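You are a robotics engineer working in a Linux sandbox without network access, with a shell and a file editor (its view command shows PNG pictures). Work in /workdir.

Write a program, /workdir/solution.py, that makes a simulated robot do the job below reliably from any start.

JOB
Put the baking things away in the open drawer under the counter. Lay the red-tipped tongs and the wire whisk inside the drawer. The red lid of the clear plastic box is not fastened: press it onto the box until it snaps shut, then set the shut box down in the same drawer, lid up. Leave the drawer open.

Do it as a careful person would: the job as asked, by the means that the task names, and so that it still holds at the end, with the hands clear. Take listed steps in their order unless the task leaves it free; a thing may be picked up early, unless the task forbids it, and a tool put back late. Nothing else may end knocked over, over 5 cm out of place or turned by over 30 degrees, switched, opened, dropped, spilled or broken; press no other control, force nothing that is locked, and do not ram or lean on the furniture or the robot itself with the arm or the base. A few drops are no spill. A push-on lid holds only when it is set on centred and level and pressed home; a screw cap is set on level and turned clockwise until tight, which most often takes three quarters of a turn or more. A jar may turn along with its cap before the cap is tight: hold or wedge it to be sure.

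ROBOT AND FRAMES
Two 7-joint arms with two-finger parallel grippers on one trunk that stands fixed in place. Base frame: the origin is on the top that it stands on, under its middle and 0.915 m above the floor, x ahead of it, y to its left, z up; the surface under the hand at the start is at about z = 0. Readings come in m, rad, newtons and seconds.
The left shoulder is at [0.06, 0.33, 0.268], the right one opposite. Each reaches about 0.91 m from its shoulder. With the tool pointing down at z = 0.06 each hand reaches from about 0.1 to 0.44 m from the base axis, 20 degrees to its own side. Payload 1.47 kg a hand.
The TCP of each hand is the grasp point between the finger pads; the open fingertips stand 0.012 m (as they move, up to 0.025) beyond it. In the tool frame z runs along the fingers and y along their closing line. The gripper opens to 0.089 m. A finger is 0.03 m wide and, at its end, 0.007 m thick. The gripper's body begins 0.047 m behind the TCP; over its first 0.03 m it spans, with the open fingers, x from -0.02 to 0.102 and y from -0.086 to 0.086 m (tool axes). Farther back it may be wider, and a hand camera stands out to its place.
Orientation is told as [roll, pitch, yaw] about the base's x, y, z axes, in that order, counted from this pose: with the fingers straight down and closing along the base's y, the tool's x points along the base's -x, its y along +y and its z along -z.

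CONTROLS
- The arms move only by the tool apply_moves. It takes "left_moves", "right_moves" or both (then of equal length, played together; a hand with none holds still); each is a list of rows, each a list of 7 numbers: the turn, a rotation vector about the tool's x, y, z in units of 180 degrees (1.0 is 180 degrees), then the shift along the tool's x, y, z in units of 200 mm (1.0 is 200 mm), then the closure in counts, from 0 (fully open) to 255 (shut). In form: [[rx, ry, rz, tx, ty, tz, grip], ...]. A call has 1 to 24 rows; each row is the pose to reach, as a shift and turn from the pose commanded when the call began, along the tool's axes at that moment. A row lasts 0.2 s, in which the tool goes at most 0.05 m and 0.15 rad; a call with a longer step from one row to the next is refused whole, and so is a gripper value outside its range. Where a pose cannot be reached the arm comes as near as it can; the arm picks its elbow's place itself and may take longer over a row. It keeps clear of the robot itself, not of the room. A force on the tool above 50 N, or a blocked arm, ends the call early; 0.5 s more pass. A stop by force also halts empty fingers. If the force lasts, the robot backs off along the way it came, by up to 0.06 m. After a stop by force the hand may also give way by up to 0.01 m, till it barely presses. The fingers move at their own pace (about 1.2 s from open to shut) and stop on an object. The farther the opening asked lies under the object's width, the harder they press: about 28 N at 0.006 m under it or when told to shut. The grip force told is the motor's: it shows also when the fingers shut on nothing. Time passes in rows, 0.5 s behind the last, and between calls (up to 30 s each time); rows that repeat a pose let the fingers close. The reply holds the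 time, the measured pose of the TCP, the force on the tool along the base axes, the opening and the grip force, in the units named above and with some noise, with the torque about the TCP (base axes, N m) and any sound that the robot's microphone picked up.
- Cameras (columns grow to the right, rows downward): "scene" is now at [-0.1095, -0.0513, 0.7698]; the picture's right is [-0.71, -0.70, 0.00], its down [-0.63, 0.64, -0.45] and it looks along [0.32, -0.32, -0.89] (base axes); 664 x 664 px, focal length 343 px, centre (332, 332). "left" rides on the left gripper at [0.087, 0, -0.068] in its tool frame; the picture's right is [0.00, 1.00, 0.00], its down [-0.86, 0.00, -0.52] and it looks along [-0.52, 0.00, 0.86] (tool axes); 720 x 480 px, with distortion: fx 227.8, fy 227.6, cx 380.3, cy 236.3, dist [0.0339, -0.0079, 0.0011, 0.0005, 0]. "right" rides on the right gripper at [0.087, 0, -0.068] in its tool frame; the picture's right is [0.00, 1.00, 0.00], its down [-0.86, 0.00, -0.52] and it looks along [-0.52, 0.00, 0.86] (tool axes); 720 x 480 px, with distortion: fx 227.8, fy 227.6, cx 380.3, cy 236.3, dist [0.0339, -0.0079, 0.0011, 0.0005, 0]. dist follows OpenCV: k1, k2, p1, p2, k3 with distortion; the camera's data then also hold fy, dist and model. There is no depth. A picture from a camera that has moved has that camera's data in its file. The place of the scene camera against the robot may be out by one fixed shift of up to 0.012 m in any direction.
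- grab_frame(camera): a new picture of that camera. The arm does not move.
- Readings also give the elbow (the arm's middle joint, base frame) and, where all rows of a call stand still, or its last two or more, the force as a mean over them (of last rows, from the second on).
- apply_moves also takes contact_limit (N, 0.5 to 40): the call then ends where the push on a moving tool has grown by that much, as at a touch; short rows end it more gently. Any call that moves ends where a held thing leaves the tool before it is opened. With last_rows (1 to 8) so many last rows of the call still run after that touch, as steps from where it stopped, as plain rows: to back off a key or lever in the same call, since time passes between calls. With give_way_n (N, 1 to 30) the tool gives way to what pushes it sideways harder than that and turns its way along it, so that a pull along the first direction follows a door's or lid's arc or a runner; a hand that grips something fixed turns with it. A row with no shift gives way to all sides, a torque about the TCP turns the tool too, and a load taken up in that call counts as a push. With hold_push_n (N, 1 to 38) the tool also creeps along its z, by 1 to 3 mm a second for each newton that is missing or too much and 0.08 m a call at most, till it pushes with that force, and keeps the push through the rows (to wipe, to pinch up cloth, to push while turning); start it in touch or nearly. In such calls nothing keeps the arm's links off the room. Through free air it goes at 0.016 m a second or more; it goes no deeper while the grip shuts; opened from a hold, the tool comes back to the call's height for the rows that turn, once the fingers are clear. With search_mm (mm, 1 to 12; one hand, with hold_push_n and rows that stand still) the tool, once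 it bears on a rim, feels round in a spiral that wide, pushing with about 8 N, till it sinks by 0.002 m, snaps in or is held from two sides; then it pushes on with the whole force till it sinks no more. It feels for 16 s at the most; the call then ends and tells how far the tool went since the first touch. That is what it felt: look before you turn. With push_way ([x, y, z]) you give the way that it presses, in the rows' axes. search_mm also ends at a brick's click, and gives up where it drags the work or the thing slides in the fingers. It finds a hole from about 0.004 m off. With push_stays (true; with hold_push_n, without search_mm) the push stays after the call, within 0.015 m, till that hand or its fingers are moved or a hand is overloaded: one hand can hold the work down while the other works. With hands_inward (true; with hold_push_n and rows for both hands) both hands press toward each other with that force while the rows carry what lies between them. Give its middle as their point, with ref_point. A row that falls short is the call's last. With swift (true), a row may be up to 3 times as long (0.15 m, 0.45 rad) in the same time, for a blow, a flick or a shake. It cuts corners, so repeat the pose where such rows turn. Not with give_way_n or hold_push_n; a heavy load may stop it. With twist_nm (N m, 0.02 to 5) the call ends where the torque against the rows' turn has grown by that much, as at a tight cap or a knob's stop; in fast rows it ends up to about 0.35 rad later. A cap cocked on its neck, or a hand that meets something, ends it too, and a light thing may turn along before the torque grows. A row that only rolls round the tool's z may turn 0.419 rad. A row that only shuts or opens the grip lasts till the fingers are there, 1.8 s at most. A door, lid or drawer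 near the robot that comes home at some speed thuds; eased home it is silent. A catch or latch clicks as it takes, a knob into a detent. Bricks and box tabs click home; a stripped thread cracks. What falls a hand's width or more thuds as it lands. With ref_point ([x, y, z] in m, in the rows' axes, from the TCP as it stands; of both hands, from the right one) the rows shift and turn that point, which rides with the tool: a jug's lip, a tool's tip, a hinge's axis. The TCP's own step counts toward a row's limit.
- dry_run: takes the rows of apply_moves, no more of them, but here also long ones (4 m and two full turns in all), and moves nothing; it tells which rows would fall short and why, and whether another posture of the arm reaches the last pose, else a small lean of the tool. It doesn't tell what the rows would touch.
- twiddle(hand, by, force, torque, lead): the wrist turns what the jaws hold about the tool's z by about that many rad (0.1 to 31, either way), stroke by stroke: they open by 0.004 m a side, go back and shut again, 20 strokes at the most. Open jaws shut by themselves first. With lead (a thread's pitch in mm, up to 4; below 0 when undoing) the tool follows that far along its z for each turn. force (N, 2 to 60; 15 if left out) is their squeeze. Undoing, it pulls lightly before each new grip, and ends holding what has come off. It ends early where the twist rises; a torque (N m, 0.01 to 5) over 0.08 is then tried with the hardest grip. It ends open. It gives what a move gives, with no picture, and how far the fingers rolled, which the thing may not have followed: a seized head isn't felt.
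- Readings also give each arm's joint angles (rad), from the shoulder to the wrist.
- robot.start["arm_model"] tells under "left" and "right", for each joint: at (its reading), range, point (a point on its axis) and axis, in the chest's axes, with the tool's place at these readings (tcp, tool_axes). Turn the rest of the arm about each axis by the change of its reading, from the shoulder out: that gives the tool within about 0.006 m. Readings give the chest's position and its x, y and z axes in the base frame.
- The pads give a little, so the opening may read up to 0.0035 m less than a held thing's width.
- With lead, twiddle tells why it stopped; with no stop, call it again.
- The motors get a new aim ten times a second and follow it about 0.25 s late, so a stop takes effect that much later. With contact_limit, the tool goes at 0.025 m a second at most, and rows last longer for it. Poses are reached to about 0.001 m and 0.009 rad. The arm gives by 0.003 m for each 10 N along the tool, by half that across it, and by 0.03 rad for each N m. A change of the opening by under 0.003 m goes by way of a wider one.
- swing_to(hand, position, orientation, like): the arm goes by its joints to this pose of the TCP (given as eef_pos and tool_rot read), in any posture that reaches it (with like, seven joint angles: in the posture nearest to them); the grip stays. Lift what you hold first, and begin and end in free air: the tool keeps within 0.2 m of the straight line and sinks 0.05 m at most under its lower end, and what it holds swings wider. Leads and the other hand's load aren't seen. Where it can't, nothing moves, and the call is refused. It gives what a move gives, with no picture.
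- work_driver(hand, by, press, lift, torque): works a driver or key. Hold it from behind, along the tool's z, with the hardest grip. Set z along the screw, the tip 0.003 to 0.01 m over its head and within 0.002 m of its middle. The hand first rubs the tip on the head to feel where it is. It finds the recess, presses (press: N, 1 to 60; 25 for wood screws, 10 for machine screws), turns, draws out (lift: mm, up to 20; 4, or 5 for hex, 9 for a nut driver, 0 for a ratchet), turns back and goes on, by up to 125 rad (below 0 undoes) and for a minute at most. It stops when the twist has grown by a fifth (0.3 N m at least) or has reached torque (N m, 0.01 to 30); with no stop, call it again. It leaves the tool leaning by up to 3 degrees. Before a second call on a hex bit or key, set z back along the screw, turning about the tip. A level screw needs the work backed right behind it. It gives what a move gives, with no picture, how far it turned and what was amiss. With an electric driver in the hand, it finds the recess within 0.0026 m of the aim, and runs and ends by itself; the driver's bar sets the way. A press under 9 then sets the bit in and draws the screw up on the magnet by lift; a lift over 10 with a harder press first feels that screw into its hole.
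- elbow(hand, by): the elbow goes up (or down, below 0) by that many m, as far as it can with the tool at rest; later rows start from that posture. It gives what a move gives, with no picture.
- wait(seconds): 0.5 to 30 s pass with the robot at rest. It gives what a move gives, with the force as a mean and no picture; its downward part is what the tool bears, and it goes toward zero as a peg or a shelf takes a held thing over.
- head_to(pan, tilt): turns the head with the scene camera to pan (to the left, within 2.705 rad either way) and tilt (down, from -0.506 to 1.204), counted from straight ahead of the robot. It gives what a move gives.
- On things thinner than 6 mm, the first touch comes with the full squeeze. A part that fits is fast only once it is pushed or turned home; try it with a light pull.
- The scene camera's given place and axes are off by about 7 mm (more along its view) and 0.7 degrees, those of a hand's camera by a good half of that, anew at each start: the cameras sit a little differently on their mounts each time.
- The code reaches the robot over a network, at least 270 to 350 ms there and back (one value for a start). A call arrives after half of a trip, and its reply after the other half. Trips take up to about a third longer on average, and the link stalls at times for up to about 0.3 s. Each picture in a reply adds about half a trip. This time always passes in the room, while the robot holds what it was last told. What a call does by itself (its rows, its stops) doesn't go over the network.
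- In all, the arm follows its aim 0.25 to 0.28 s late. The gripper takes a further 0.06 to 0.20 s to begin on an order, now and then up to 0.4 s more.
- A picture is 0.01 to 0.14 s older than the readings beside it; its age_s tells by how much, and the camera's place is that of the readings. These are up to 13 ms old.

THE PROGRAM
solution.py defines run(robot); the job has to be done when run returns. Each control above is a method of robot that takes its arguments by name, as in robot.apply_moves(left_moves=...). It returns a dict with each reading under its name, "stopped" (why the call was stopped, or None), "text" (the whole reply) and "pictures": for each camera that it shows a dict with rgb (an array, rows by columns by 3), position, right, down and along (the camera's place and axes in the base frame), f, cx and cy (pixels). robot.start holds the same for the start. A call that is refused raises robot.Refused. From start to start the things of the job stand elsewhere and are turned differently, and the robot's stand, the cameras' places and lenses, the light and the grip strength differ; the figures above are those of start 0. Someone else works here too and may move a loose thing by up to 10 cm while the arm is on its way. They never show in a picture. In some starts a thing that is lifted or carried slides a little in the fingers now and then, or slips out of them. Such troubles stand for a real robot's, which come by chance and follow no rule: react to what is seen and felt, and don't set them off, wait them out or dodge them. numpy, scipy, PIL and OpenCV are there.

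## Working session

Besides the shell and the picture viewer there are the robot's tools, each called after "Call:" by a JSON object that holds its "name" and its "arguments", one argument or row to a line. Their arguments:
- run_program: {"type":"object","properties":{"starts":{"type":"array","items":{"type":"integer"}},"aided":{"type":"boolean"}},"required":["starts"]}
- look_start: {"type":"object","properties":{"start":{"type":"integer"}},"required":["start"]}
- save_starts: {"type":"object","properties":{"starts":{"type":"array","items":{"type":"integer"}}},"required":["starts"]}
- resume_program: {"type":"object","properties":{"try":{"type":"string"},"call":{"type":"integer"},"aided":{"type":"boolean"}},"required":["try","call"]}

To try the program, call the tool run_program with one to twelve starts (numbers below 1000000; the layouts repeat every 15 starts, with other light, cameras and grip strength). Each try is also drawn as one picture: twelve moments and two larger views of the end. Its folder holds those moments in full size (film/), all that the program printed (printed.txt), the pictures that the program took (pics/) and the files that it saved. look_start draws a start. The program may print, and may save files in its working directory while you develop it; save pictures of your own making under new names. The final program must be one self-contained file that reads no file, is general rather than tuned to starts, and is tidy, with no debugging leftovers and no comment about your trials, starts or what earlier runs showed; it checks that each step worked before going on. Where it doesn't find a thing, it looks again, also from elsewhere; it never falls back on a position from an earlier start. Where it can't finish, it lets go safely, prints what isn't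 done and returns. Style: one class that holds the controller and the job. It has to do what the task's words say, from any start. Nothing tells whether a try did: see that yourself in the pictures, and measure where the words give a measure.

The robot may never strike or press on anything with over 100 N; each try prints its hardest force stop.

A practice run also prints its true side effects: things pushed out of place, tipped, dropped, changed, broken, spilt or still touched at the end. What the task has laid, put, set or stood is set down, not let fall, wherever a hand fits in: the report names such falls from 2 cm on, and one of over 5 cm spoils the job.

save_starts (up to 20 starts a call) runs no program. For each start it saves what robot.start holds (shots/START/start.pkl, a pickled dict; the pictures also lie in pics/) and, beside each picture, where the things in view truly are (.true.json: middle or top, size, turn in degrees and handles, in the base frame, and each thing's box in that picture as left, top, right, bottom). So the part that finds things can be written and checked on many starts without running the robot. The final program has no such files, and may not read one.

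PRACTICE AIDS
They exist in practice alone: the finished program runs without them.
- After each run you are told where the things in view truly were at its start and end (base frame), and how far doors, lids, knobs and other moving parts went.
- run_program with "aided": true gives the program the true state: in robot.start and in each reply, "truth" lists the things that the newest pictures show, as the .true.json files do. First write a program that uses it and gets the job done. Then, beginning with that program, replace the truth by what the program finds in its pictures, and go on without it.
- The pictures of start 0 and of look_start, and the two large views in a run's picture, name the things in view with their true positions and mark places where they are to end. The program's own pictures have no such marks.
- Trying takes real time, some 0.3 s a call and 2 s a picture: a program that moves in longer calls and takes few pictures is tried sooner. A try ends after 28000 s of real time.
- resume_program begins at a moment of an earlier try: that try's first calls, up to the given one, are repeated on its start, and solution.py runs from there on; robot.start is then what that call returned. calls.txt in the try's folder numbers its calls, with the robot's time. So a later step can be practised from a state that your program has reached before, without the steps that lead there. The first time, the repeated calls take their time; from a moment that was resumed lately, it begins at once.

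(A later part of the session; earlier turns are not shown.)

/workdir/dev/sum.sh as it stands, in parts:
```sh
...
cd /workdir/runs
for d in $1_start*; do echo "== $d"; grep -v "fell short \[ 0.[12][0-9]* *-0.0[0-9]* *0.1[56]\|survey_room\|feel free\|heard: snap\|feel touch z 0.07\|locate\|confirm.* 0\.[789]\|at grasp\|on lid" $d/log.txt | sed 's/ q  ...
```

```bash
cd /workdir && sed -n 380,720p dev/main.py
```

```text
        return np.where(self.room_in_drawer(points, low) > margin, FLOOR_Z, height)

    @staticmethod
    def outline(thing, pose, every=3):
        """The thing's discs in the base frame: centres at its top, and radii."""
        shape = np.vstack([thing.shape[::every], thing.shape[-1:]])
        return transform(frame(*pose), shape[:, [0, 1, 3]]), shape[:, 2]

    def others(self, thing):
        return [self.outline(other, self.poses[other.name]) for other in THINGS
                if other is not thing and other.name in self.poses]

    def hand_gap(self, pose, opening, thing):
        """The least sideways gap of the hand from the furniture, the arm's base and the other things."""
        points = transform(pose, np.vstack(self.hand_parts(opening)))
        gap = self.radius(points).min() - 0.062
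        for margin in (0.02, 0.015, 0.01, 0.005, 0.0):
            if (points[:, 2] < self.ground(points, margin)).any():
                gap = min(gap, margin - 0.005)
        for tops, radii in self.others(thing):
            apart = np.linalg.norm(points[:, None, :2] - tops[:, :2], axis=2) - radii
            gap = min(gap, np.maximum(apart, points[:, None, 2] - tops[:, 2]).min())
        return gap

    def clutter(self, points):
        """The share of the points over the counter that no picture shows to be in free air."""
        unsure = (self.behind_edge(points) > 0.05) & (points[:, 2] < 0.25) & (self.radius(points) > 0.2)
        things = np.vstack([tops for tops, _ in self.others(None)])
        for view in self.overviews:
            eye = self.eye(view)
            behind = eye + (points - eye) * (eye[2] / np.maximum(eye[2] - points[:, 2], 0.01))[:, None]
            known = np.linalg.norm(behind[:, None, :2] - things[:, :2], axis=2).min(axis=1) < 0.06
            bare = self.sample(view.bare, self.project(view, points)) > 0.9
            unsure &= ~(bare | known | (self.behind_edge(behind) < 0.02))
        return unsure.mean()

    # ---------------------------------------------------------------- pictures

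    def picture(self):
        shot = self.call("grab_frame", camera="right")["pictures"]["right"]
        view = SimpleNamespace(
            rgb=shot["rgb"].astype(np.float32), tool=self.tool, opening=self.opening,
            axes=np.array([shot["right"], shot["down"], shot["along"]]).T, dist=np.array(shot["dist"]),
            focal=np.array([shot["f"], shot["fy"]]), centre=np.array([shot["cx"], shot["cy"]]))
        red, green, blue = np.moveaxis(cv2.GaussianBlur(view.rgb, (0, 0), 0.7), 2, 0)
        total = red + green + blue + 30
        redness = np.minimum(red - 2 * green + blue, red - blue) / total
        view.red, view.rosy = ramp(redness, 0.12, 0.22), ramp(redness, 0.02, 0.11)
        grey = np.log(view.rgb.mean(axis=2) + 10)
        ripple = cv2.GaussianBlur(grey, (0, 0), 0.7) - cv2.GaussianBlur(grey, (0, 0), 1.6)
        detail = ramp(np.sqrt(cv2.GaussianBlur(ripple ** 2, (0, 0), 1.0)), 0.007, 0.018)
        view.detail = cv2.erode(cv2.dilate(detail, np.ones((7, 7))), np.ones((9, 9)))
        view.pale = 1 - ramp(np.abs(red - blue) / (red + blue + 20), 0.24, 0.36)
        view.clear = self.unhidden(view)
        light = total / np.median(total[(view.pale > 0.5) & (view.clear > 0)])
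        view.black = 1 - ramp(light, 0.36, 0.5)
        tint = (red - blue) / total
        like_counter = np.abs(tint - np.median(tint[(view.pale > 0.5) & (view.clear > 0)])) < 0.05
        view.bare = cv2.erode((like_counter & (light > 0.5)) * view.clear, np.ones((5, 5)))
        return view

    def unhidden(self, view):
        """1 where the hand itself does not hide the room."""
        clear = np.ones(view.rgb.shape[:2], np.float32)
        parts = self.hand_parts(view.opening)
        for side in (0, 1):
            for points in (parts[side], np.vstack([parts[side][2::3], parts[side + 2]])):
                pixels = self.project(view, transform(view.tool, points))
                cv2.fillConvexPoly(clear, cv2.convexHull(pixels.astype(np.int32)), 0)
        clear[int(self.project(view, transform(view.tool, [0.026, 0, -0.047]))[1]):] = 0
        return cv2.erode(clear, np.ones((15, 15)))

    def eye(self, view):
        return transform(view.tool, self.mount)

    def project(self, view, points):
        seen = (points - self.eye(view)) @ view.axes
        flat = seen[..., :2] / np.maximum(seen[..., 2:], 1e-3)
        square = np.minimum((flat ** 2).sum(axis=-1, keepdims=True), 4.5)
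        k1, k2, p1, p2, k3 = view.dist
        skew = np.array([p2, p1])
        flat = flat * (1 + square * (k1 + square * (k2 + square * k3)) + 2 * (flat @ skew)[..., None]) + square * skew
        return np.clip(flat * view.focal + view.centre, -2000, 2000)

    @staticmethod
    def sample(image, pixels):
        return map_coordinates(image, [pixels[..., 1], pixels[..., 0]], order=1)

    def flatten(self, view, centre, reach, cell):
        """A level square of the room: its points, and a function that lays an image's values on it."""
        steps = np.arange(-int(reach / cell), int(reach / cell) + 1) * cell
        x, y = np.meshgrid(steps, steps)
        points = np.stack([x, y, 0 * x], axis=-1) + centre
        pixels = self.project(view, points).astype(np.float32)
        return points, lambda image: cv2.remap(image, pixels, None, cv2.INTER_LINEAR)

    def calibrate_camera(self, views):
        """Corrects the camera's place on the hand from the outline of the open fingers."""
        strokes = (((-0.013, 0, -0.0215), (-0.013, 0, 0.0085)), ((-0.011, 0, 0.0103), (0.011, 0, 0.0109)),
                   ((0.0135, 0.003, 0.0119), (0.0135, 0.007, 0.0119)), ((0.0135, 0.008, 0.01), (0.0135, 0.008, -0.0015)))
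        edges = []
        for view, side, (start, end) in product(views, (-1, 1), strokes):
            points = (np.linspace(start, end, 10) + [0, view.opening / 2, 0]) * [1, side, 1]
            first, last = self.project(view, transform(view.tool, points[[0, -1]]))
            along = (last - first) * side / np.linalg.norm(last - first)
            light = np.sqrt(np.minimum(view.rgb.max(axis=2) / np.percentile(view.rgb, 85), 1))
            edges.append((view, cv2.GaussianBlur(light, (0, 0), 0.8), points, np.array([along[1], -along[0]])))

        def contrast(errors, span):
            total = 0
            for view, light, points, outward in edges:
                pixels = self.project(view, transform(view.tool, points - errors[:, None]))
                total += (self.sample(light, pixels + span * outward) - self.sample(light, pixels - span * outward)).mean(axis=1)
            return total

        grid = np.array(list(product(np.arange(-0.018, 0.019, 0.002), repeat=3)))
        error = grid[contrast(grid, 4).argmax()]
        for span in (3, 1.2):
            simplex = error + np.vstack([np.zeros(3), 0.001 * np.eye(3)])
            error = minimize(lambda e: -contrast(e[None], span)[0], error, method="Nelder-Mead",
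                             options={"initial_simplex": simplex}).x
        self.mount = self.mount + error
        for view in views:
            view.clear = self.unhidden(view)

    def find_drawer(self, view, centre, reach, cell):
        """The frame of the drawer's front wall and a score, from its pale rim against the wooden floor."""
        points, lay = self.flatten(view, np.array([*centre[:2], RIM_Z]), reach + 0.4, cell)
        wood = lay((1 - view.pale) * view.clear)
        pale = lay(view.pale * view.clear * (1 - view.black))
        steps = np.arange(-int(0.38 / cell), int(0.38 / cell) + 1) * cell
        x, y = np.meshgrid(steps, steps)
        best = (None, -1)
        for heading in np.arange(-8, 8.1, 1) * DEG:
            out, across = x * np.cos(heading) + y * np.sin(heading), y * np.cos(heading) - x * np.sin(heading)
            beyond = np.maximum(out, np.abs(across) - DRAWER_HALF_WIDTH) - DRAWER_WALL
            score = 0
            for image, side in ((wood, 1), (pale, -1)):
                band = ramp(side * beyond, -cell / 2, cell / 2) * (side * beyond < 0.02) * (out > -0.3)
                score = score + cv2.filter2D(image, -1, band / band.sum(), borderType=cv2.BORDER_CONSTANT) / 2
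            at = np.unravel_index(score.argmax(), score.shape)
            if score[at] > best[1]:
                best = (frame(*points[at][:2], 0, heading), score[at])
        return best

    def find_edge(self, views, drawer):
        """The drawer's frame turned square to where the pale counter ends over the floor, and x of that edge."""
        out = np.arange(-0.7, -0.15, 0.001)
        points = np.stack(np.meshgrid(out, np.arange(-0.55, 0.3, 0.01), 0.0, indexing="ij"), axis=-1)[:, :, 0]
        found = []
        for turn in np.arange(-2, 2.1, 0.25) * DEG:
            turned, step = drawer @ frame(heading=turn), 0
            for view in views:
                pale = self.sample((2 * view.pale - 1) * view.clear, self.project(view, transform(turned, points)))
                step = step + np.maximum(pale[:-8] - pale[8:], 0).mean(axis=1)
            found.append((step.max(), turned, out[step.argmax() + 4]))
        return max(found, key=lambda entry: entry[0])[1:]

    @staticmethod
    def stencil(discs, near, far, cell):
        """Weights for the mean over the band that lies near to far outside the discs."""
        steps = np.arange(-int(0.19 / cell), int(0.19 / cell) + 1) * cell
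        x, y = np.meshgrid(steps, steps)
        apart = np.min([np.hypot(x - s, y - v) - radius for s, v, radius, _ in discs], axis=0)
        band = ramp(apart, near - 0.004, near + 0.004) * (1 - ramp(apart, far - 0.004, far + 0.004))
        return (band / band.sum()).astype(np.float32)

    def backed(self, view, points, z):
        """Whether the camera sees the drawer's floor behind the points or, for things at z = 0, the counter top."""
        eye = self.eye(view)

        def crossing(height):
            return eye + (points - eye) * ((height - eye[2]) / (points[..., 2:] - eye[2]))

        near = np.linalg.norm((points - eye)[..., :2], axis=-1) < 0.55
        behind = self.behind_edge(crossing(0.0))
        counter = (behind > 0.008) & (self.radius(crossing(0.0)) > 0.065)
        drawer = np.minimum(self.room_in_drawer(crossing(FLOOR_Z)), self.room_in_drawer(crossing(RIM_Z))) > 0.01
        drawer &= eye[2] < 0 or behind < -0.01
        return near & (counter | drawer if z == 0 else drawer)

    def match(self, view, thing, centre, reach, cell, headings, trust=0.3):
        """The best pose of a utensil that lies at the centre's height within reach of it, and its score.

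        trust is how much the parts that are out of sight count for it.
        """
        every, cues, layouts = 2 if cell < 0.003 else 3, [], {}
        for number, (layer, height, *band) in enumerate(thing.cues_for + thing.cues_against):
            if height not in layouts:
                points, lay = self.flatten(view, centre + UP * height, reach + 0.19, cell / every)
                layouts[height] = lay, (lay(view.clear) > 0.99) & self.backed(view, points, centre[2])
            lay, seen = layouts[height]
            image, unseen = lay(getattr(view, layer)), 0.03
            if number < len(thing.cues_for):
                grow, shrink = (np.ones([int(size * every / cell) | 1] * 2) for size in thing.thicken)
                image, unseen = cv2.erode(cv2.dilate(image, grow), shrink), trust
            image = np.where(seen, image, np.float32(unseen))
            cues.append((cv2.GaussianBlur(image, (0, 0), every / 2)[::every, ::every], self.stencil(*band, cell)))
        points = points[::every, ::every]
        allowed = np.abs(points - centre)[..., :2].max(axis=-1) <= reach
        best = (None, -np.inf)
        for heading in headings:
            means = []
            for image, weights in cues:
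                turn = cv2.getRotationMatrix2D([(len(weights) - 1) / 2] * 2, -heading / DEG, 1)
                weights = cv2.warpAffine(weights, turn, weights.shape)
                means.append(cv2.filter2D(image, -1, weights, borderType=cv2.BORDER_CONSTANT))
            count = len(thing.cues_for)
            score = np.abs(np.prod(means[:count], axis=0)) ** (1 / count) - sum(means[count:])
            score[~allowed] = -np.inf
            at = np.unravel_index(score.argmax(), score.shape)
            if score[at] > best[1]:
                best = (np.array([*points[at][:2], centre[2], heading]), score[at])
        return best

    def find_utensil(self, view, thing):
        """The utensil's likeliest pose on the counter or in the drawer, and its score."""
        areas = ((self.eye(view) * [1, 1, 0], 0.5), (transform(self.drawer, [self.edge / 2, 0, FLOOR_Z]), 0.25))
        pose, _ = max((self.match(view, thing, centre, reach, 0.005, np.arange(0, 360, 5) * DEG)
                       for centre, reach in areas), key=lambda found: found[1])
        return self.refine(view, thing, pose)

    @staticmethod
    def lid_points():
        """Points of the lid's hull in the box's frame, with the tabs that hang from its ends."""
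        angles = (np.arange(40) + 0.5) * np.pi / 20
        ring = np.stack([np.cos(angles), np.sin(angles)], axis=1)
        corners = np.sign(ring) * [LID_HALF_LENGTH - LID_CORNER, LID_HALF_WIDTH - LID_CORNER]
        rims = [np.c_[corners + ring * (LID_CORNER - inset), np.full(40, z)]
                for inset, z in ((0, LID_LOW_Z), (0, LID_TOP_Z - 0.005), (0.005, LID_TOP_Z))]
        tabs = list(product((-LID_HALF_LENGTH - 0.002, LID_HALF_LENGTH + 0.002), (-0.025, 0.025), (0.045, 0.062)))
        return np.vstack(rims + [tabs])

    def red_patches(self, view):
        """The outlines of the solid red patches in a picture, largest first."""
        mask = cv2.morphologyEx((view.red > 0.5).astype(np.uint8), cv2.MORPH_OPEN, np.ones((5, 5)))
        contours = cv2.findContours(mask, cv2.RETR_EXTERNAL, cv2.CHAIN_APPROX_NONE)[0]
        return [c[:, 0] for c in sorted(contours, key=cv2.contourArea, reverse=True)[:4] if cv2.contourArea(c) > 300]

    def fit_lid(self, view, patch, placing, guess):
        """Fits the lid's outline to a red patch. placing turns the unknowns into the box's frame.

        Returns the unknowns and the misfit in metres.
        """
        angles = np.arange(48) * np.pi / 24
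        ways = np.array([np.cos(angles), np.sin(angles)])
        extent, lid = (patch @ ways).max(axis=0) + 0.5, self.lid_points()

        def misfit(unknowns):
            return (self.project(view, transform(placing(unknowns), lid)) @ ways).max(axis=0) - extent

        fit = least_squares(misfit, guess, loss="soft_l1", x_scale="jac")
        distance = np.linalg.norm(transform(placing(fit.x), [0, 0, LID_TOP_Z]) - self.eye(view))
        return fit.x, np.abs(fit.fun).mean() * distance / view.focal[0]

    def find_box(self, view):
        """The pose of the box, lid up, on the counter or in the drawer, and its score."""
        matrix = np.array([[view.focal[0], 0, view.centre[0]], [0, view.focal[1], view.centre[1]], [0, 0, 1]])
        eye, found = self.eye(view), [(None, 0)]
        for patch, z in product(self.red_patches(view), (0.0, FLOOR_Z)):
            flat = cv2.undistortPoints(patch[:, None].astype(np.float32), matrix, view.dist)[:, 0]
            rays = np.c_[flat, np.ones(len(flat))] @ view.axes.T
            if rays[:, 2].max() > -0.1 or cv2.contourArea(patch) < 0.8 * cv2.contourArea(cv2.convexHull(patch)):
                continue
            level = eye + rays * ((z + LID_DISH_Z - eye[2]) / rays[:, 2:])
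            middle, (length, width), angle = cv2.minAreaRect(level[:, :2].astype(np.float32))
            guess = [*middle, (angle + 90 * (width > length)) * DEG]
            (x, y, heading), misfit = self.fit_lid(view, patch, lambda u: frame(u[0], u[1], z, u[2]), guess)
            point = np.array([x, y, z])
            if self.behind_edge(point) > -0.01 if z == 0 else self.room_in_drawer(point) > 0:
                found.append((np.array([x, y, z, heading]), 1 - misfit / 0.008))
        return max(found, key=lambda entry: entry[1])

    def refine(self, view, thing, pose, trust=0.3):
        """The thing's pose close to the given one, and its score."""
        if thing is not BOX:
            return self.match(view, thing, pose[:3], 0.016, 0.002, pose[3] + np.arange(-6, 6.1, 1) * DEG, trust)
        seen, score = self.find_box(view)
        if seen is None:
            return pose, 0
        seen[3] = pose[3] + wrap(seen[3] - pose[3], np.pi)
        return seen, score * (np.linalg.norm((seen - pose) * [1, 1, 1, 0.1]) < 0.02)

    def find(self, view, thing):
        if thing is BOX:
            return self.find_box(view)
        pose, score = self.refine(view, thing, self.poses[thing.name]) if thing.name in self.poses else (None, 0)
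        if score < CERTAIN:
            pose, score = self.find_utensil(view, thing)
        return self.refine(view, thing, pose, trust=0.8)[0], score

    # ---------------------------------------------------------------- looking

    def look_from(self, pose):
        self.rise()
        self.set_opening(FULL_OPENING)
        joints = next(self.postures(pose), None)
        self.require(joints is not None, "a viewpoint is out of reach")
        self.swing(pose, joints)
        return self.picture()

    def overview(self, number):
        x, y, z, heading, lean = OVERVIEWS[number]
        return self.look_from(tool_pose((x, y, z), heading * DEG, lean * DEG))

    def look_at(self, point):
        """A picture of the point from above, with the camera on the far side of the hand."""
        radius, bearing = self.radius(point), self.bearing(point)
        eye = self.shoulder + np.clip(radius + 0.075, 0.36, 0.7) * np.array([np.cos(bearing), np.sin(bearing), 0])
        eye += self.drawer[:3, 0] * max(self.behind_edge(eye) - 0.36, 0)
        eye[2] = max(point[2] + 0.29, 0.25)
        lean = 14 * DEG - np.arctan2(self.radius(eye) - radius, eye[2] - point[2])
        pose = tool_pose(eye, self.bearing(eye) + np.pi, lean)
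        return self.look_from(shifted(pose, -pose[:3, :3] @ self.mount))

    def survey_room(self):
        """Finds the drawer and the counter's edge, and takes note of the things in view."""
        self.park_left_arm()
        self.overviews = [self.overview(number) for number in range(4)]
        self.calibrate_camera(self.overviews)
        for view in chain(self.overviews[2:], map(self.overview, range(4, len(OVERVIEWS)))):
            drawer, _ = self.find_drawer(view, self.eye(view), 0.4, 0.006)
            drawer, score = self.find_drawer(view, drawer[:3, 3], 0.02, 0.002)
            if score > CERTAIN:
                break
        self.require(score > CERTAIN, "the open drawer is not to be seen")
        self.drawer, self.edge = self.find_edge(self.overviews[:2], drawer)
        for thing in THINGS:
            self.search(thing, self.overviews)

    def search(self, thing, views):
        """Notes the thing's likeliest pose, going through the views until one leaves no doubt."""
        best = LIKELY
        for view in views:
            pose, score = self.find(view, thing)
            if score > best:
                self.poses[thing.name], best = pose, score
            if best > CERTAIN:
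                return

    def locate(self, thing):
```

```bash
cd /workdir && sed -n 720,1060p dev/main.py
```

```text
    def locate(self, thing):
        """The thing's pose as seen from close by. Looks all over if it is not where it was."""
        for _ in range(4):
            if thing.name not in self.poses:
                self.search(thing, map(self.overview, range(len(OVERVIEWS))))
                self.require(thing.name in self.poses, f"the {thing.name} could not be found")
            expected = self.poses[thing.name]
            view = self.look_at(expected[:3])
            for other in THINGS:
                if np.linalg.norm((self.poses.get(other.name, expected) - expected)[:3]) > 0.4:
                    continue
                pose, score = self.find(view, other)
                if score > (RECOGNISED if other is thing else CERTAIN):
                    self.poses[other.name] = pose
                elif other is thing:
                    del self.poses[thing.name]
            if thing.name in self.poses and np.linalg.norm((self.poses[thing.name] - expected)[:3]) < 0.06:
                return self.poses[thing.name]
        self.require(False, f"the {thing.name} could not be seen from close by")

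    def confirm(self, thing):
        """The thing's pose from where the hand now is, close to it.

        A poor match counts as a move, unless a look from above has since shown the thing in that very place.
        """
        expected = self.poses[thing.name]
        pose, score = self.refine(self.picture(), thing, expected, trust=0.8)
        if score < thing.in_place:
            seen_again = any(np.linalg.norm(expected[:3] - place) < 0.015 for place in self.doubted)
            self.doubted.append(expected[:3].copy())
            self.require(seen_again, f"the {thing.name} did not stay in place")
            return expected
        if thing is not BOX:
            along = frame(*expected)[:3, 0]
            pose[:3] -= along * (along @ (pose - expected)[:3])
        self.poses[thing.name] = pose
        return pose

    # ---------------------------------------------------------------- planning

    def holds(self, thing):
        """Ways to take a utensil, best first: the tool's pose in its frame, and the opening."""
        lying, found = frame(*self.poses[thing.name]), []
        itself, radii = self.outline(thing, self.poses[thing.name])
        for (along, opening, cost), side, lean, sway in product(
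                thing.holds, (0, np.pi), (0, 15, 30, 42, -15), (0, -8, 8, -15, 15)):
            hold = tool_pose((along, 0, 0.014), side, lean * DEG, sway * DEG)
            fingers = np.vstack(self.hand_parts(opening)[:2] + self.hand_parts(0.02)[:2])
            hold = backed_off(hold, (transform(hold, fingers)[:, 2].min() - 0.0025) / hold[2, 2])
            grasp = lying @ hold
            gap = self.hand_gap(grasp, opening, thing)
            body = transform(grasp, self.hand_parts(opening)[-1])
            over = np.linalg.norm(body[:, None, :2] - itself[:, :2], axis=2) < radii + 0.02
            if gap < 0 or (over & (body[:, None, 2] < itself[:, 2] + 0.005)).any():
                continue
            cost += abs(lean) / 50 + (lean < 0) * 0.5 + abs(sway) / 8 + 300 * max(0.015 - gap, 0)
            cost += 40 * max(0.24 - self.radius(transform(grasp, WRIST)), 0) + 15 * self.clutter(body)
            found.append((cost + 0.2 * abs(self.roll(grasp)), hold, opening))
        return [entry[1:] for entry in sorted(found, key=lambda entry: entry[0])]

    def places(self, thing):
        """Poses on the drawer's floor with room all round the thing, nearest to its slot first."""
        steps = np.arange(-20, 21) * 0.0125
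        shifts = np.array(list(product(steps, steps, [0])))
        centres = transform(self.drawer, shifts + [*thing.slot[:2], FLOOR_Z])
        found = []
        for turn in np.arange(-180, 180, 15) * DEG:
            heading = np.arctan2(self.drawer[1, 0], self.drawer[0, 0]) + thing.slot[2] + turn
            points, radii = self.outline(thing, (0, 0, 0, heading), every=6)
            points = centres[:, None] + points
            room = self.room_in_drawer(points) - radii
            for tops, other_radii in self.others(thing):
                apart = np.linalg.norm(points[:, :, None, :2] - tops[:, :2], axis=3) - other_radii
                room = np.minimum(room, apart.min(axis=2) - radii)
            cost = np.linalg.norm(shifts, axis=1) + 0.15 * abs(wrap(turn, np.pi)) + 0.005 * abs(turn)
            found += [(cost[i], np.r_[centres[i], heading]) for i in np.flatnonzero(room.min(axis=1) > 0.02)]
        return [pose for _, pose in sorted(found, key=lambda entry: entry[0])[:600]]

    def courses(self, thing, place):
        """Courses to above a place in the drawer, all the way low over the counter or over the drawer.

        Each stop is a point, a height and the share of the thing's turn that is done by then.
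        """
        start = self.poses[thing.name][:3]
        if start[2] < 0:
            middle = transform(self.drawer, [self.edge / 2, 0, 0])
            for z in (FLOOR_Z + 0.04, FLOOR_Z + 0.065, -0.03):
                yield [(start, z, 0), (place, z, 1)]
                yield [(start, z, 0), (middle, z, 0), (middle, z, 1), (place, z, 1)]
            return
        out, across, _ = self.in_drawer_frame(start)
        away = start + self.outward(start)
        if across < -0.19:
            away = transform(self.drawer, [min(out, self.edge - 0.1), -0.19, 0])
        for at_gate, at_middle in ((np.clip(across, -0.06, 0.1), 0), (-0.12, -0.1)):
            gate = transform(self.drawer, [max(out, self.edge), at_gate, 0])
            middle = place if thing is BOX else transform(self.drawer, [self.edge / 2, at_middle, 0])
            for z, (early, late) in product(thing.lifts, ((0, 1), (0.4, 1), (0, 0), (1, 1))):
                yield [(start, z, 0), (away, z, 0), (gate, z, early), (middle, z, late), (middle, z, 1),
                       (place, -0.04, 1)]

    def routes(self, thing, hold, place):
        """The thing's poses along each course, turned the way round that suits the wrist."""
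        start = self.poses[thing.name]
        first, last = frame(*start) @ hold, frame(*place) @ hold
        turn = self.bearing(last[:3, 3]) - self.bearing(first[:3, 3]) - self.roll(last) + self.roll(first)
        for course in self.courses(thing, place):
            stops = course + [(place, FLOOR_Z + 0.04, 1)]
            yield [start] + [np.array([*point[:2], z, start[3] + done * turn]) for point, z, done in stops]

    def passable(self, thing, route, hold, opening):
        """Whether the lifted thing and the hand stay clear of the furniture, the arm's base and the other things."""
        tops, radii = self.outline(thing, route[0])
        from_base = min(0.085, (self.radius(tops) - radii).min() - 0.002)
        from_walls = min(0.012, (self.room_in_drawer(tops, low=True) - radii).min() - 0.002) if route[0][2] < 0 else 0.012
        wrist_out = min(0.24, self.radius(transform(frame(*route[0]) @ hold, WRIST)) - 0.005)
        shape, _ = self.outline(thing, np.zeros(4))
        for pose in self.carry_path(route[1:], np.eye(4)):
            tops, bottom, tool = transform(pose, shape), pose[2, 3], pose @ hold
            below = self.ground(tops, radii + from_walls, low=tops[:, 2].max() < FRONT_Z - 0.01)
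            if (below.max() > bottom - 0.01 or (self.radius(tops) - radii).min() < from_base
                    or self.radius(transform(tool, WRIST)) < wrist_out or self.hand_gap(tool, opening, thing) < 0):
                return False
            for other, other_radii in self.others(thing):
                apart = np.linalg.norm(tops[:, None, :2] - other[:, :2], axis=2) - other_radii - radii[:, None]
                if ((apart < 0.015) & (other[:, 2] + 0.008 > bottom)).any():
                    return False
        return True

    def ways_in(self, standoff, target):
        """Ways from free air over the standoff to the target that the arm's model allows."""
        ready = self.aloft(standoff)
        approach = self.line(ready, standoff, 0.03)
        path = approach + self.line(standoff, target, 0.03)
        for posture in self.postures(ready):
            joints = self.trace(path, posture)
            if joints is not None:
                yield SimpleNamespace(ready=ready, posture=posture, approach=approach, path=path, joints=joints)

    def transfers(self, thing, hold, opening, ways, places):
        """The ways in and routes to the drawer that suit a hold, with the tool's path along the route."""
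        roomy = (place for place in places if all(
            self.hand_gap(backed_off(frame(*place) @ hold, back), opening, thing) > 0.007 for back in (0, 0.06)))
        for place in islice(roomy, 0, 12 if ways else 0, 4):
            for route in self.routes(thing, hold, place):
                if self.passable(thing, route, hold, opening):
                    carry = self.carry_path(route, hold) + [backed_off(frame(*place) @ hold, 0.06)]
                    yield from ((way, route, carry) for way in ways if self.trace(carry, way.joints) is not None)

    def plan(self, thing, holds, standoff):
        """Finds a hold by which the thing can be taken to a place in the drawer, and gets ready above it.

        standoff turns the tool's pose at the thing into the one from which it closes in.
        """
        places = self.places(thing)
        for hold, opening in holds[:30]:
            grasp = frame(*self.poses[thing.name]) @ hold
            ways = list(self.ways_in(standoff(grasp), grasp))
            for way, route, carry in islice(self.transfers(thing, hold, opening, ways, places), 3):
                self.swing(way.ready, way.posture)
                if not self.reachable(way.path):
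                    break
                if self.reachable(carry, way.path):
                    return SimpleNamespace(hold=hold, opening=opening, approach=way.approach, route=route)
        return None

    # ---------------------------------------------------------------- the job

    def take(self, thing, plan, standoff):
        """Checks that the thing is still there, closes in on it and grips it."""
        self.set_opening(plan.opening)
        self.go(plan.approach)
        pose = self.confirm(thing)
        shift = pose - plan.route[0]
        plan.route[0], plan.route[1] = pose, plan.route[1] + shift * [1, 1, 0, 1]
        grasp = frame(*pose) @ plan.hold
        self.move(standoff(grasp), step=0.015)
        self.feel(grasp, 5)
        self.require(np.linalg.norm((self.tool - grasp)[:3, 3]) < 0.006, f"the hand met something at the {thing.name}")
        self.confirm(thing)
        self.set_opening(0)
        self.require(thing.grip[0] < self.opening < thing.grip[1], f"the fingers did not get the {thing.name} as meant")

    def set_down(self, height):
        """Lowers the held thing until the hand is at the height at which it took it, give or take a slide.

        A thing that hangs askew touches early, and is pressed level. Returns whether it got there.
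        """
        for force in (3, 8, 15):
            self.feel(shifted(self.aim, UP * (height - 0.008 - self.aim[2, 3])), force)
            if self.tool[2, 3] < height + 0.006:
                return True
        return self.tool[2, 3] < height + 0.014

    def deliver(self, thing, plan):
        """Carries the held thing into the drawer and sets it down; takes it back if the way is blocked."""
        path = self.carry_path(plan.route[:-1], plan.hold) + self.carry_path(plan.route[-2:], plan.hold, step=0.018)
        arrived = not self.follow(path) and self.set_down(FLOOR_Z + plan.hold[2, 3])
        if not arrived:
            self.call("wait", seconds=1.0)
        if not arrived and not self.holding:
            below = (self.tool @ np.linalg.inv(plan.hold))[:3, 3]
            self.poses[thing.name][:3] = *below[:2], FLOOR_Z if self.behind_edge(below) < 0 else 0
            self.require(False, f"the {thing.name} slipped out of the fingers")
        if not arrived:
            here = np.argmin([np.abs(pose - self.tool).sum() for pose in path])
            back = path[max(here - 1, 0)::-1]
            self.follow(self.line(self.aim, back[0], 0.02) + back[1:])
            self.set_down(plan.route[0][2] + plan.hold[2, 3])
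            self.require(False, f"the way of the {thing.name} into the drawer was blocked")
        if self.holding:
            self.laid.add(thing.name)
        self.set_opening(plan.opening)
        self.poses[thing.name] = np.array([*plan.route[-1][:2], FLOOR_Z, plan.route[-1][3]])

    def let_go(self):
        """Sets down what the hand may still hold, and frees the hand."""
        if self.holding:
            self.set_down(self.ground(self.aim[:3, 3], 0) + 0.028)
            self.set_opening(self.opening + 0.045)
        self.rise()

    def put_away_utensil(self, thing):
        def standoff(grasp):
            return backed_off(grasp, 0.08)

        in_drawer = self.locate(thing)[2] < 0
        if in_drawer and thing.name in self.laid:
            return
        plan = self.plan(thing, self.holds(thing), standoff)
        if in_drawer and plan is None:
            return
        self.require(plan, f"there is no way to take the {thing.name}")
        self.take(thing, plan, standoff)
        self.deliver(thing, plan)
        self.require(self.locate(thing)[2] < 0, f"the {thing.name} did not end in the drawer")

    def touch_lid(self, goal):
        """Sets the open fingertips on the lid, so that they can drag the box to the goal. Returns that hold."""
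        start = self.poses[BOX.name]
        sides = sorted((90, -90), key=lambda side: abs(self.roll(tool_pose(start[:3], goal[3] + side * DEG))))
        for lean, side in product((0, 12, -12, 24, -24), sides):
            hold = tool_pose((0, 0, LID_DISH_Z + self.finger_reach(FULL_OPENING)), side * DEG, lean * DEG)
            touch = frame(*start) @ hold
            way, drag = next(self.ways_in(shifted(touch, UP * 0.1), touch), None), self.carry_path([start, goal], hold)
            if (way and abs(self.roll(touch)) < 2.4 and self.hand_gap(touch, FULL_OPENING, BOX) > 0
                    and self.trace(drag, way.joints) is not None):
                self.swing(way.ready, way.posture)
                if self.reachable(way.path + drag):
                    break
        else:
            self.require(False, "the lid is out of reach")
        self.go(way.approach)
        touch = frame(*self.confirm(BOX)) @ hold
        self.move(shifted(touch, UP * 0.03), step=0.02)
        felt = self.feel(shifted(touch, -UP * 0.01), 3)
        self.require(felt and abs(self.tool[2, 3] - touch[2, 3]) < 0.008, "the lid was not felt where it was seen")
        return np.linalg.inv(frame(*self.confirm(BOX))) @ self.aim

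    def shut_lid(self):
        if self.lid_shut:
            return
        self.touch_lid(self.locate(BOX))
        for force in (22, 35):
            self.follow([self.aim] * 10, hold_push_n=force)
            if self.lid_shut:
                break
        self.rise()
        self.require(self.lid_shut, "the lid did not snap shut")

    def line_up_box(self):
        """Drags the shut box round by its lid until one end faces the open side, near the counter's edge."""
        start = self.poses[BOX.name]
        goal = start + [0, 0, 0, 1.08 * wrap(BOX_HEADING - start[3], np.pi)]
        goal[:3] += self.drawer[:3, 0] * (self.behind_edge(start[:3]) - 0.085)
        goal[1] = np.clip(goal[1], self.shoulder[1] + 0.23, self.shoulder[1] + 0.35)
        hold = self.touch_lid(goal)
        start = self.poses[BOX.name]
        waypoints = [start, np.array([*goal[:3], start[3]]), goal]
        for pair in zip(waypoints, waypoints[1:]):
            self.follow([self.aim] * 3 + self.carry_path(pair, hold, step=0.008), hold_push_n=6)

    def put_away_box(self):
        def standoff(grasp):
            return shifted(grasp, -0.07 * grasp[:3, 2] * [1, 1, 0])

        self.require(self.lid_shut, "the lid is not shut")
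        hold, plan = tool_pose((0.053, 0, 0.0245), 0, 70 * DEG), None
        for _ in range(4):
            pose = self.locate(BOX)
            pose[3] = BOX_HEADING + wrap(pose[3] - BOX_HEADING, np.pi)
            grasp, in_drawer = frame(*pose) @ hold, pose[2] < 0
            if in_drawer and BOX.name in self.laid:
                return
            gap = min(self.hand_gap(tool, FULL_OPENING, BOX) for tool in (grasp, standoff(grasp)))
            if abs(pose[3] - BOX_HEADING) < 20 * DEG and gap > 0.007:
                plan = self.plan(BOX, [(hold, FULL_OPENING)], standoff)
            if plan:
                break
            if in_drawer:
                return
            self.line_up_box()
        self.require(plan, "there is no way to take the box")
        self.take(BOX, plan, standoff)
        self.deliver(BOX, plan)
        self.require(self.locate(BOX)[2] < 0, "the box did not end in the drawer")

    def attempt(self, task, step):
        """Does a step, from a new look after each setback. Returns whether it worked."""
        for _ in range(5):
            try:
                step()
                return True
            except (RuntimeError, self.robot.Refused) as setback:
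                print(f"Setback while trying to {task}: {setback}.")
                self.let_go()
        return False

    def run(self):
        if not self.attempt("find the drawer", self.survey_room):
            print("Not done: nothing has been put away.")
            return
        stages = ({"lay the tongs in the drawer": lambda: self.put_away_utensil(TONGS),
                   "lay the whisk in the drawer": lambda: self.put_away_utensil(WHISK)},
                  {"press the lid shut": self.shut_lid},
                  {"set the box in the drawer": self.put_away_box})
        for steps in stages:
            for _ in range(2):
                steps = {task: step for task, step in steps.items() if not self.attempt(task, step)}
            for task in steps:
                print(f"Not done: {task}.")


def run(robot):
    PutAway(robot).run()
```

```bash
cd /workdir && cat dev/debug.py; cd runs; for d in 017_start33 017_start34 017_start35 017_start40 017_start43 017_start44; do ls -d $d*; done
```

```text
# ======== practice-only logging
import pickle, time
np.set_printoptions(precision=4, suppress=True, linewidth=170)
_n = [0]
import builtins
def print(*a):
    with open('log.txt', 'a') as f: builtins.print(*a, file=f)
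    if str(a[0]).startswith(('Setback', 'Not')): builtins.print(*a)
def _wrap(name, show=None, quiet=False):
    f = getattr(PutAway, name)
    def g(self, *a, **k):
        t0 = time.process_time()
        r = f(self, *a, **k)
        msg = show(self, a, k, r) if show else ''
        if msg is not None:
            print(f"[{self.readings.get('time_s', 0):.0f}s] {name} {msg}" + (f" cpu {time.process_time()-t0:.0f}" if time.process_time()-t0 > 5 else ''))
        return r
    setattr(PutAway, name, g)
def _truth(self, thing):
    for t in self.readings.get('truth', []):
        if t['name'] == {'box': 'lid'}.get(thing.name, thing.name): return t
def _err(self, thing, pose):
    t = _truth(self, thing)
    if t is None or pose is None or 'yaw' not in t: return ''
    a = t['yaw'] * DEG; d = frame(0, 0, 0, -a)[:2, :2] @ (pose[:2] - np.array(t['centre'][:2]))
    if thing is TONGS: d[1] += 0.015
    return f"err({d[0]*1000:.0f},{d[1]*1000:.0f},{wrap(pose[3]-a, np.pi if thing is BOX else 2*np.pi)/DEG:.0f})"
def _p(p): return 'None' if p is None else f"({p[0]:.3f},{p[1]:.3f},{p[2]:.2f},{p[3]/DEG:.0f})"
_call = PutAway.call
def _c(self, control, **k):
    r = _call(self, control, **k)
    if control == 'grab_frame':
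        _n[0] += 1
        st = {a: b for a, b in self.readings.items() if a not in ('pictures', 'arm_model')}
        pickle.dump({**r['pictures']['right'], 'state': st, 'job': (self.mount, self.drawer, self.edge, dict(self.poses))}, open(f'v{_n[0]:02d}.pkl', 'wb'))
    else:
        heard = [l for l in r['text'].splitlines() if l.startswith('heard')]
        if heard or (r['stopped'] and 'as was asked' not in r['stopped']): print('   !', control, r['stopped'], heard, self.tool[:3, 3])
    return r
PutAway.call = _c
_last = [None]
_refine = PutAway.refine
def _r(self, v, th, p, **k):
    _last[0] = _refine(self, v, th, p, **k); return _last[0]
PutAway.refine = _r
_confirm = PutAway.confirm
def _cf(self, th):
    old = self.poses[th.name].copy()
    try: return _confirm(self, th)
    finally: print(f"   confirm v{_n[0]} {th.name} {_last[0][1]:.2f} shift", ((_last[0][0] - old) * [1000, 1000, 0, 57.3]).round()[[0, 1, 3]], _err(self, th, _last[0][0]))
PutAway.confirm = _cf
_scores = {}
_find = PutAway.find
def _f(self, v, th):
    r = _find(self, v, th); _scores[th.name] = r[1]; return r
PutAway.find = _f
_wrap('survey_room', lambda s, a, k, r: f"drawer {s.drawer[:2,3]} edge {s.edge:.3f} " + ' '.join(f"{n}{_p(p)}{_scores[n]:.2f}" for n, p in s.poses.items()))
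_wrap('locate', lambda s, a, k, r: f"v{_n[0]} {a[0].name} {_p(r)} {_scores[a[0].name]:.2f} {_err(s, a[0], r)}")
def _plan(s, a, k, r):
    if r is None: return f"{a[0].name} None of {len(a[1])}"
    h, sw, l = Rotation.from_matrix(r.hold[:3, :3] @ FINGERS_DOWN).as_euler("ZXY") / DEG
    i = [x[0] is r.hold for x in a[1]].index(True)
    return f"{a[0].name} #{i} hold {r.hold[:3,3].round(3)} side {h:.0f} lean {l:.0f} sway {sw:.0f} lift {r.route[1][2]:.3f} shares {[round(float((w[3]-r.route[0][3])/(r.route[-1][3]-r.route[0][3]+1e-9)),1) for w in r.route[3:5]]} turn {(r.route[-1][3]-r.route[0][3])/DEG:.0f} to {_p(r.route[-1])}"
_wrap('plan', _plan)
_wrap('reachable', lambda s, a, k, r: None if r else f'NO legs {len(a)}')
_wrap('take', lambda s, a, k, r: f"width {s.opening:.4f} q {s.joints.round(1)}")
_wrap('feel', lambda s, a, k, r: f"{'touch' if r else 'free'} z {s.tool[2,3]:.4f} short {np.linalg.norm((s.tool-a[0])[:3,3])*1000:.1f} w {s.opening:.4f} q {s.joints.round(2)}")
_wrap('follow', lambda s, a, k, r: f"fell short {s.tool[:3,3]} q {s.joints.round(2)}" if r == 'fell short' else None)
017_start33
017_start34
017_start35
017_start40
017_start43
017_start44
```

```bash
cd /workdir/runs; for s in 33 34 35; do echo "=== $s"; sed 's/ q \[.*//; s/; the commanded pose[^[]*/ /' 017_start$s/log.txt | cut -c1-170; done
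```

```text
=== 33
[15s] survey_room drawer [ 0.7092 -0.4617] edge -0.406 tongs(0.089,-0.486,0.00,189)0.97 whisk(0.108,-0.847,0.00,242)0.89 box(0.218,-0.020,0.00,89)0.83 cpu 9
[28s] locate v5 tongs (0.085,-0.488,0.00,189) 0.99 err(3,-0,0) cpu 6
[39s] plan tongs #0 hold [-0.035  0.     0.032] side 180 lean 30 sway 0 lift 0.040 shares [-0.0, 1.0] turn -10 to (0.468,-0.575,-0.12,180)
   confirm v6 tongs 0.88 shift [ 0. -0.  0.] err(3,-0,0)
[50s] feel free z 0.0317 short 1.2 w 0.0680
   confirm v7 tongs 0.84 shift [ 0. -0.  0.] err(3,0,0)
[53s] take width 0.0128
[67s] feel touch z -0.1243 short 8.2 w 0.0128
[79s] locate v8 tongs (0.468,-0.575,-0.16,178) 0.89 err(1,2,-0)
[82s] locate v9 whisk (0.110,-0.847,0.00,240) 0.92 err(1,-3,-1)
[86s] reachable NO legs 2
[88s] reachable NO legs 2
[91s] reachable NO legs 2
[96s] plan whisk #2 hold [-0.055  0.     0.027] side -0 lean 0 sway 0 lift 0.040 shares [-0.0, 1.0] turn -138 to (0.615,-0.426,-0.12,102)
   confirm v10 whisk 0.84 shift [ 2. -1.  1.] err(1,-1,0)
[106s] feel free z 0.0283 short 1.1 w 0.0502
   confirm v11 whisk 0.82 shift [ 0. -0.  0.] err(1,-1,0)
[109s] take width 0.0199
   ! apply_moves stopped in row 8 (right hand): the held thing left the tool [] [ 0.1378 -0.7092  0.068 ]
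Setback while trying to lay the whisk in the drawer: the whisk slipped out of the fingers.
[128s] locate v13 whisk (0.111,-0.847,0.00,240) 0.93 err(2,-2,-1) cpu 5
[132s] reachable NO legs 2
[134s] reachable NO legs 2
[136s] reachable NO legs 2
[141s] plan whisk #2 hold [-0.055  0.     0.027] side -0 lean 0 sway 0 lift 0.040 shares [-0.0, 1.0] turn -138 to (0.615,-0.426,-0.12,102)
   confirm v14 whisk 0.84 shift [ 2. -1.  1.] err(2,-0,0)
[152s] feel free z 0.0268 short 1.1 w 0.0496
   confirm v15 whisk 0.84 shift [-1.  0.  0.] err(2,-1,0)
[155s] take width 0.0203
[171s] feel touch z -0.1293 short 7.2 w 0.0203
[182s] locate v16 whisk (0.615,-0.424,-0.16,103) 0.81 err(5,-1,2)
[187s] locate v17 box (0.219,-0.022,0.00,89) 0.88 err(-2,1,-1)
   confirm v18 box 0.93 shift [-1.  1.  0.] err(-0,2,-0)
   ! apply_moves stopped in row 4 (right hand): the force on the tool changed by as much as was asked ['heard: snap'] [ 0.2177 -0.0197  0.0775]
[196s] feel touch z 0.0775 short 10.5 w 0.0888
   confirm v19 box 0.86 shift [ 0.  1. -0.] err(1,2,-0)
[201s] follow fell short [ 0.2151 -0.0205  0.159 ]
[205s] locate v20 box (0.219,-0.022,0.00,89) 0.90 err(-3,1,-1)
   confirm v21 box 0.93 shift [-1.  2.  0.] err(-1,2,-0)
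[213s] feel touch z 0.0773 short 10.4 w 0.0888
   confirm v22 box 0.86 shift [1. 2. 0.] err(-0,2,-0)
[221s] locate v23 box (0.222,-0.023,0.00,126) 0.91 err(-2,1,-0)
[226s] plan box #0 hold [0.053 0.    0.024] side -0 lean 70 sway 0 lift 0.020 shares [0.0, 1.0] turn 4 to (0.412,-0.359,-0.12,-50)
   confirm v24 box 0.90 shift [0. 4. 1.] err(1,-1,1)
[233s] feel free z 0.0243 short 1.7 w 0.0887
   confirm v25 box 0.83 shift [-1. -1. -1.] err(1,0,0)
[235s] take width 0.0786
[246s] feel touch z -0.1322 short 7.4 w 0.0779
[257s] locate v26 box (0.409,-0.359,-0.16,129) 0.85 err(1,1,-0) cpu 5
=== 34
[18s] survey_room drawer [ 0.6601 -0.4611] edge -0.410 tongs(-0.046,-0.488,0.00,157)0.96 whisk(0.114,-0.773,0.00,351)0.89 box(0.169,-0.020,0.00,90)0.83 cpu 9
[31s] locate v5 tongs (-0.044,-0.488,0.00,157) 0.98 err(1,-0,0) cpu 6
[43s] plan tongs #0 hold [-0.04   0.     0.031] side 180 lean 42 sway 0 lift 0.040 shares [0.0, 1.0] turn 23 to (0.421,-0.577,-0.12,180)
   confirm v6 tongs 0.90 shift [-0. -1.  0.] err(1,1,0)
[53s] feel free z 0.0316 short 1.5 w 0.0681
   confirm v7 tongs 0.87 shift [0. 0. 0.] err(1,1,0)
[57s] take width 0.0129
[70s] feel touch z -0.1170 short 15.9 w 0.0129
[71s] feel touch z -0.1228 short 10.2 w 0.0129
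[84s] locate v8 tongs (0.423,-0.577,-0.16,180) 0.90 err(-1,0,0)
[92s] locate v9 whisk (0.118,-0.775,0.00,352) 0.90 err(-1,-2,1)
[99s] plan whisk #0 hold [-0.055  0.     0.027] side 180 lean 0 sway 0 lift 0.040 shares [0.4, 1.0] turn 110 to (0.565,-0.426,-0.12,462)
   confirm v10 whisk 0.74 shift [-0. -0.  0.] err(-1,-2,1)
[109s] feel free z 0.0270 short 1.1 w 0.0500
   confirm v11 whisk 0.52 shift [-8.  2.  0.] err(-9,-1,1)
Setback while trying to lay the whisk in the drawer: the whisk did not stay in place.
[118s] locate v12 whisk (0.118,-0.775,0.00,352) 0.90 err(-1,-2,1)
[124s] plan whisk #0 hold [-0.055  0.     0.027] side 180 lean 0 sway 0 lift 0.040 shares [0.4, 1.0] turn 110 to (0.565,-0.426,-0.12,462)
   confirm v13 whisk 0.76 shift [-0. -0.  0.] err(-1,-2,1)
[134s] feel free z 0.0268 short 1.1 w 0.0500
   confirm v14 whisk 0.55 shift [-8.  4.  1.] err(-9,1,2)
[137s] take width 0.0200
[152s] feel touch z -0.1288 short 7.8 w 0.0200
[164s] locate v15 whisk (0.565,-0.420,-0.16,464) 0.87 err(4,-4,2)
[169s] locate v16 box (0.170,-0.022,0.00,90) 0.91 err(-2,0,0)
   confirm v17 box 0.95 shift [-1.  3.  0.] err(0,1,0)
   ! apply_moves stopped in row 4 (right hand): the force on the tool changed by as much as was asked ['heard: snap'] [ 0.1692 -0.0197  0.0773]
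[178s] feel touch z 0.0773 short 10.3 w 0.0889
   confirm v18 box 0.88 shift [ 0. -0. -0.] err(0,1,0)
[183s] follow fell short [ 0.1687 -0.0203  0.1592]
[187s] locate v19 box (0.170,-0.021,0.00,90) 0.88 err(-2,0,0)
   confirm v20 box 0.90 shift [-1.  2. -0.] err(-0,1,0)
[196s] feel touch z 0.0763 short 9.4 w 0.0888
   confirm v21 box 0.87 shift [0. 1. 0.] err(0,1,0)
[205s] locate v22 box (0.164,-0.022,0.00,132) 0.91 err(-1,1,1)
[210s] plan box #0 hold [0.053 0.    0.024] side -0 lean 70 sway 0 lift 0.020 shares [-0.0, 1.0] turn -1 to (0.362,-0.362,-0.12,-50)
   confirm v23 box 0.87 shift [-1.  3.  0.] err(2,-0,1)
[217s] feel free z 0.0247 short 0.3 w 0.0889
   confirm v24 box 0.86 shift [ 0. -1. -0.] err(1,0,1)
[220s] take width 0.0784
[231s] feel touch z -0.1317 short 7.8 w 0.0784
[242s] locate v25 box (0.362,-0.363,-0.16,130) 0.83 err(2,-0,0) cpu 5
=== 35
[15s] survey_room drawer [ 0.7096 -0.4635] edge -0.407 tongs(0.175,-0.427,0.00,194)0.89 whisk(0.212,-0.850,0.00,306)0.82 box(0.218,-0.021,0.00,90)0.87 cpu 9
[28s] locate v5 tongs (0.169,-0.429,0.00,194) 0.94 err(4,-1,0)
[34s] plan tongs #0 hold [-0.035  0.     0.032] side 180 lean 30 sway 0 lift 0.040 shares [-0.0, 1.0] turn -14 to (0.470,-0.578,-0.12,180)
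   confirm v6 tongs 0.88 shift [ 0. -1.  0.] err(4,0,0)
[45s] feel free z 0.0320 short 0.9 w 0.0680
   confirm v7 tongs 0.86 shift [-0.  0.  0.] err(4,0,0)
[49s] take width 0.0127
[58s] feel touch z -0.0859 short 46.5 w 0.0124
[61s] feel touch z -0.1272 short 5.2 w 0.0124
[74s] locate v8 tongs (0.476,-0.580,-0.16,180) 0.90 err(0,1,0)
[77s] locate v9 whisk (0.212,-0.856,0.00,306) 0.91 err(-1,-3,1)
[82s] plan whisk #0 hold [-0.055  0.     0.027] side 180 lean 0 sway 0 lift 0.040 shares [0.0, 1.0] turn 156 to (0.615,-0.428,-0.12,462)
   confirm v10 whisk 0.81 shift [0. 0. 0.] err(-1,-3,1)
[92s] feel free z 0.0279 short 0.8 w 0.0501
   confirm v11 whisk 0.56 shift [ 14. -14.   4.] err(19,1,5)
Setback while trying to lay the whisk in the drawer: the whisk did not stay in place.
[101s] locate v12 whisk (0.212,-0.854,0.00,306) 0.92 err(-2,-1,1)
[105s] plan whisk #0 hold [-0.055  0.     0.027] side 180 lean 0 sway 0 lift 0.040 shares [0.0, 1.0] turn 156 to (0.615,-0.428,-0.12,462)
   confirm v13 whisk 0.80 shift [-1. -0.  0.] err(-2,-2,1)
[116s] feel free z 0.0270 short 1.1 w 0.0500
   confirm v14 whisk 0.58 shift [4. 3. 6.] err(-2,3,7)
[120s] take width 0.0201
[136s] feel touch z -0.1294 short 7.1 w 0.0201
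[149s] locate v15 whisk (0.613,-0.420,-0.16,462) 0.87 err(5,-0,1)
[154s] locate v16 box (0.219,-0.023,0.00,90) 0.93 err(-3,1,0)
   confirm v17 box 0.96 shift [-1.  2. -0.] err(-1,2,-0)
   ! apply_moves stopped in row 4 (right hand): the force on the tool changed by as much as was asked ['heard: snap'] [ 0.218  -0.0209  0.0774]
[163s] feel touch z 0.0774 short 10.4 w 0.0887
   confirm v18 box 0.85 shift [ 1.  1. -0.] err(-0,1,-0)
[168s] follow fell short [ 0.2167 -0.0212  0.1591]
[171s] locate v19 box (0.220,-0.021,0.00,90) 0.93 err(-3,-0,0)
   confirm v20 box 0.96 shift [-1.  3. -0.] err(-0,1,0)
[181s] feel touch z 0.0775 short 10.5 w 0.0889
   confirm v21 box 0.86 shift [ 1.  1. -0.] err(0,2,-0)
[189s] locate v22 box (0.216,-0.023,0.00,128) 0.94 err(-2,2,-0)
[194s] plan box #0 hold [0.053 0.    0.024] side -0 lean 70 sway 0 lift 0.020 shares [0.0, 1.0] turn 2 to (0.412,-0.363,-0.12,-50)
   confirm v23 box 0.87 shift [-0.  4. -0.] err(1,-1,-0)
[202s] feel free z 0.0252 short 0.7 w 0.0889
   confirm v24 box 0.78 shift [-1. -1. -0.] err(0,0,-1)
[204s] take width 0.0789
[215s] feel touch z -0.1315 short 8.0 w 0.0789
[226s] locate v25 box (0.409,-0.364,-0.16,130) 0.86 err(1,3,0) cpu 6
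```

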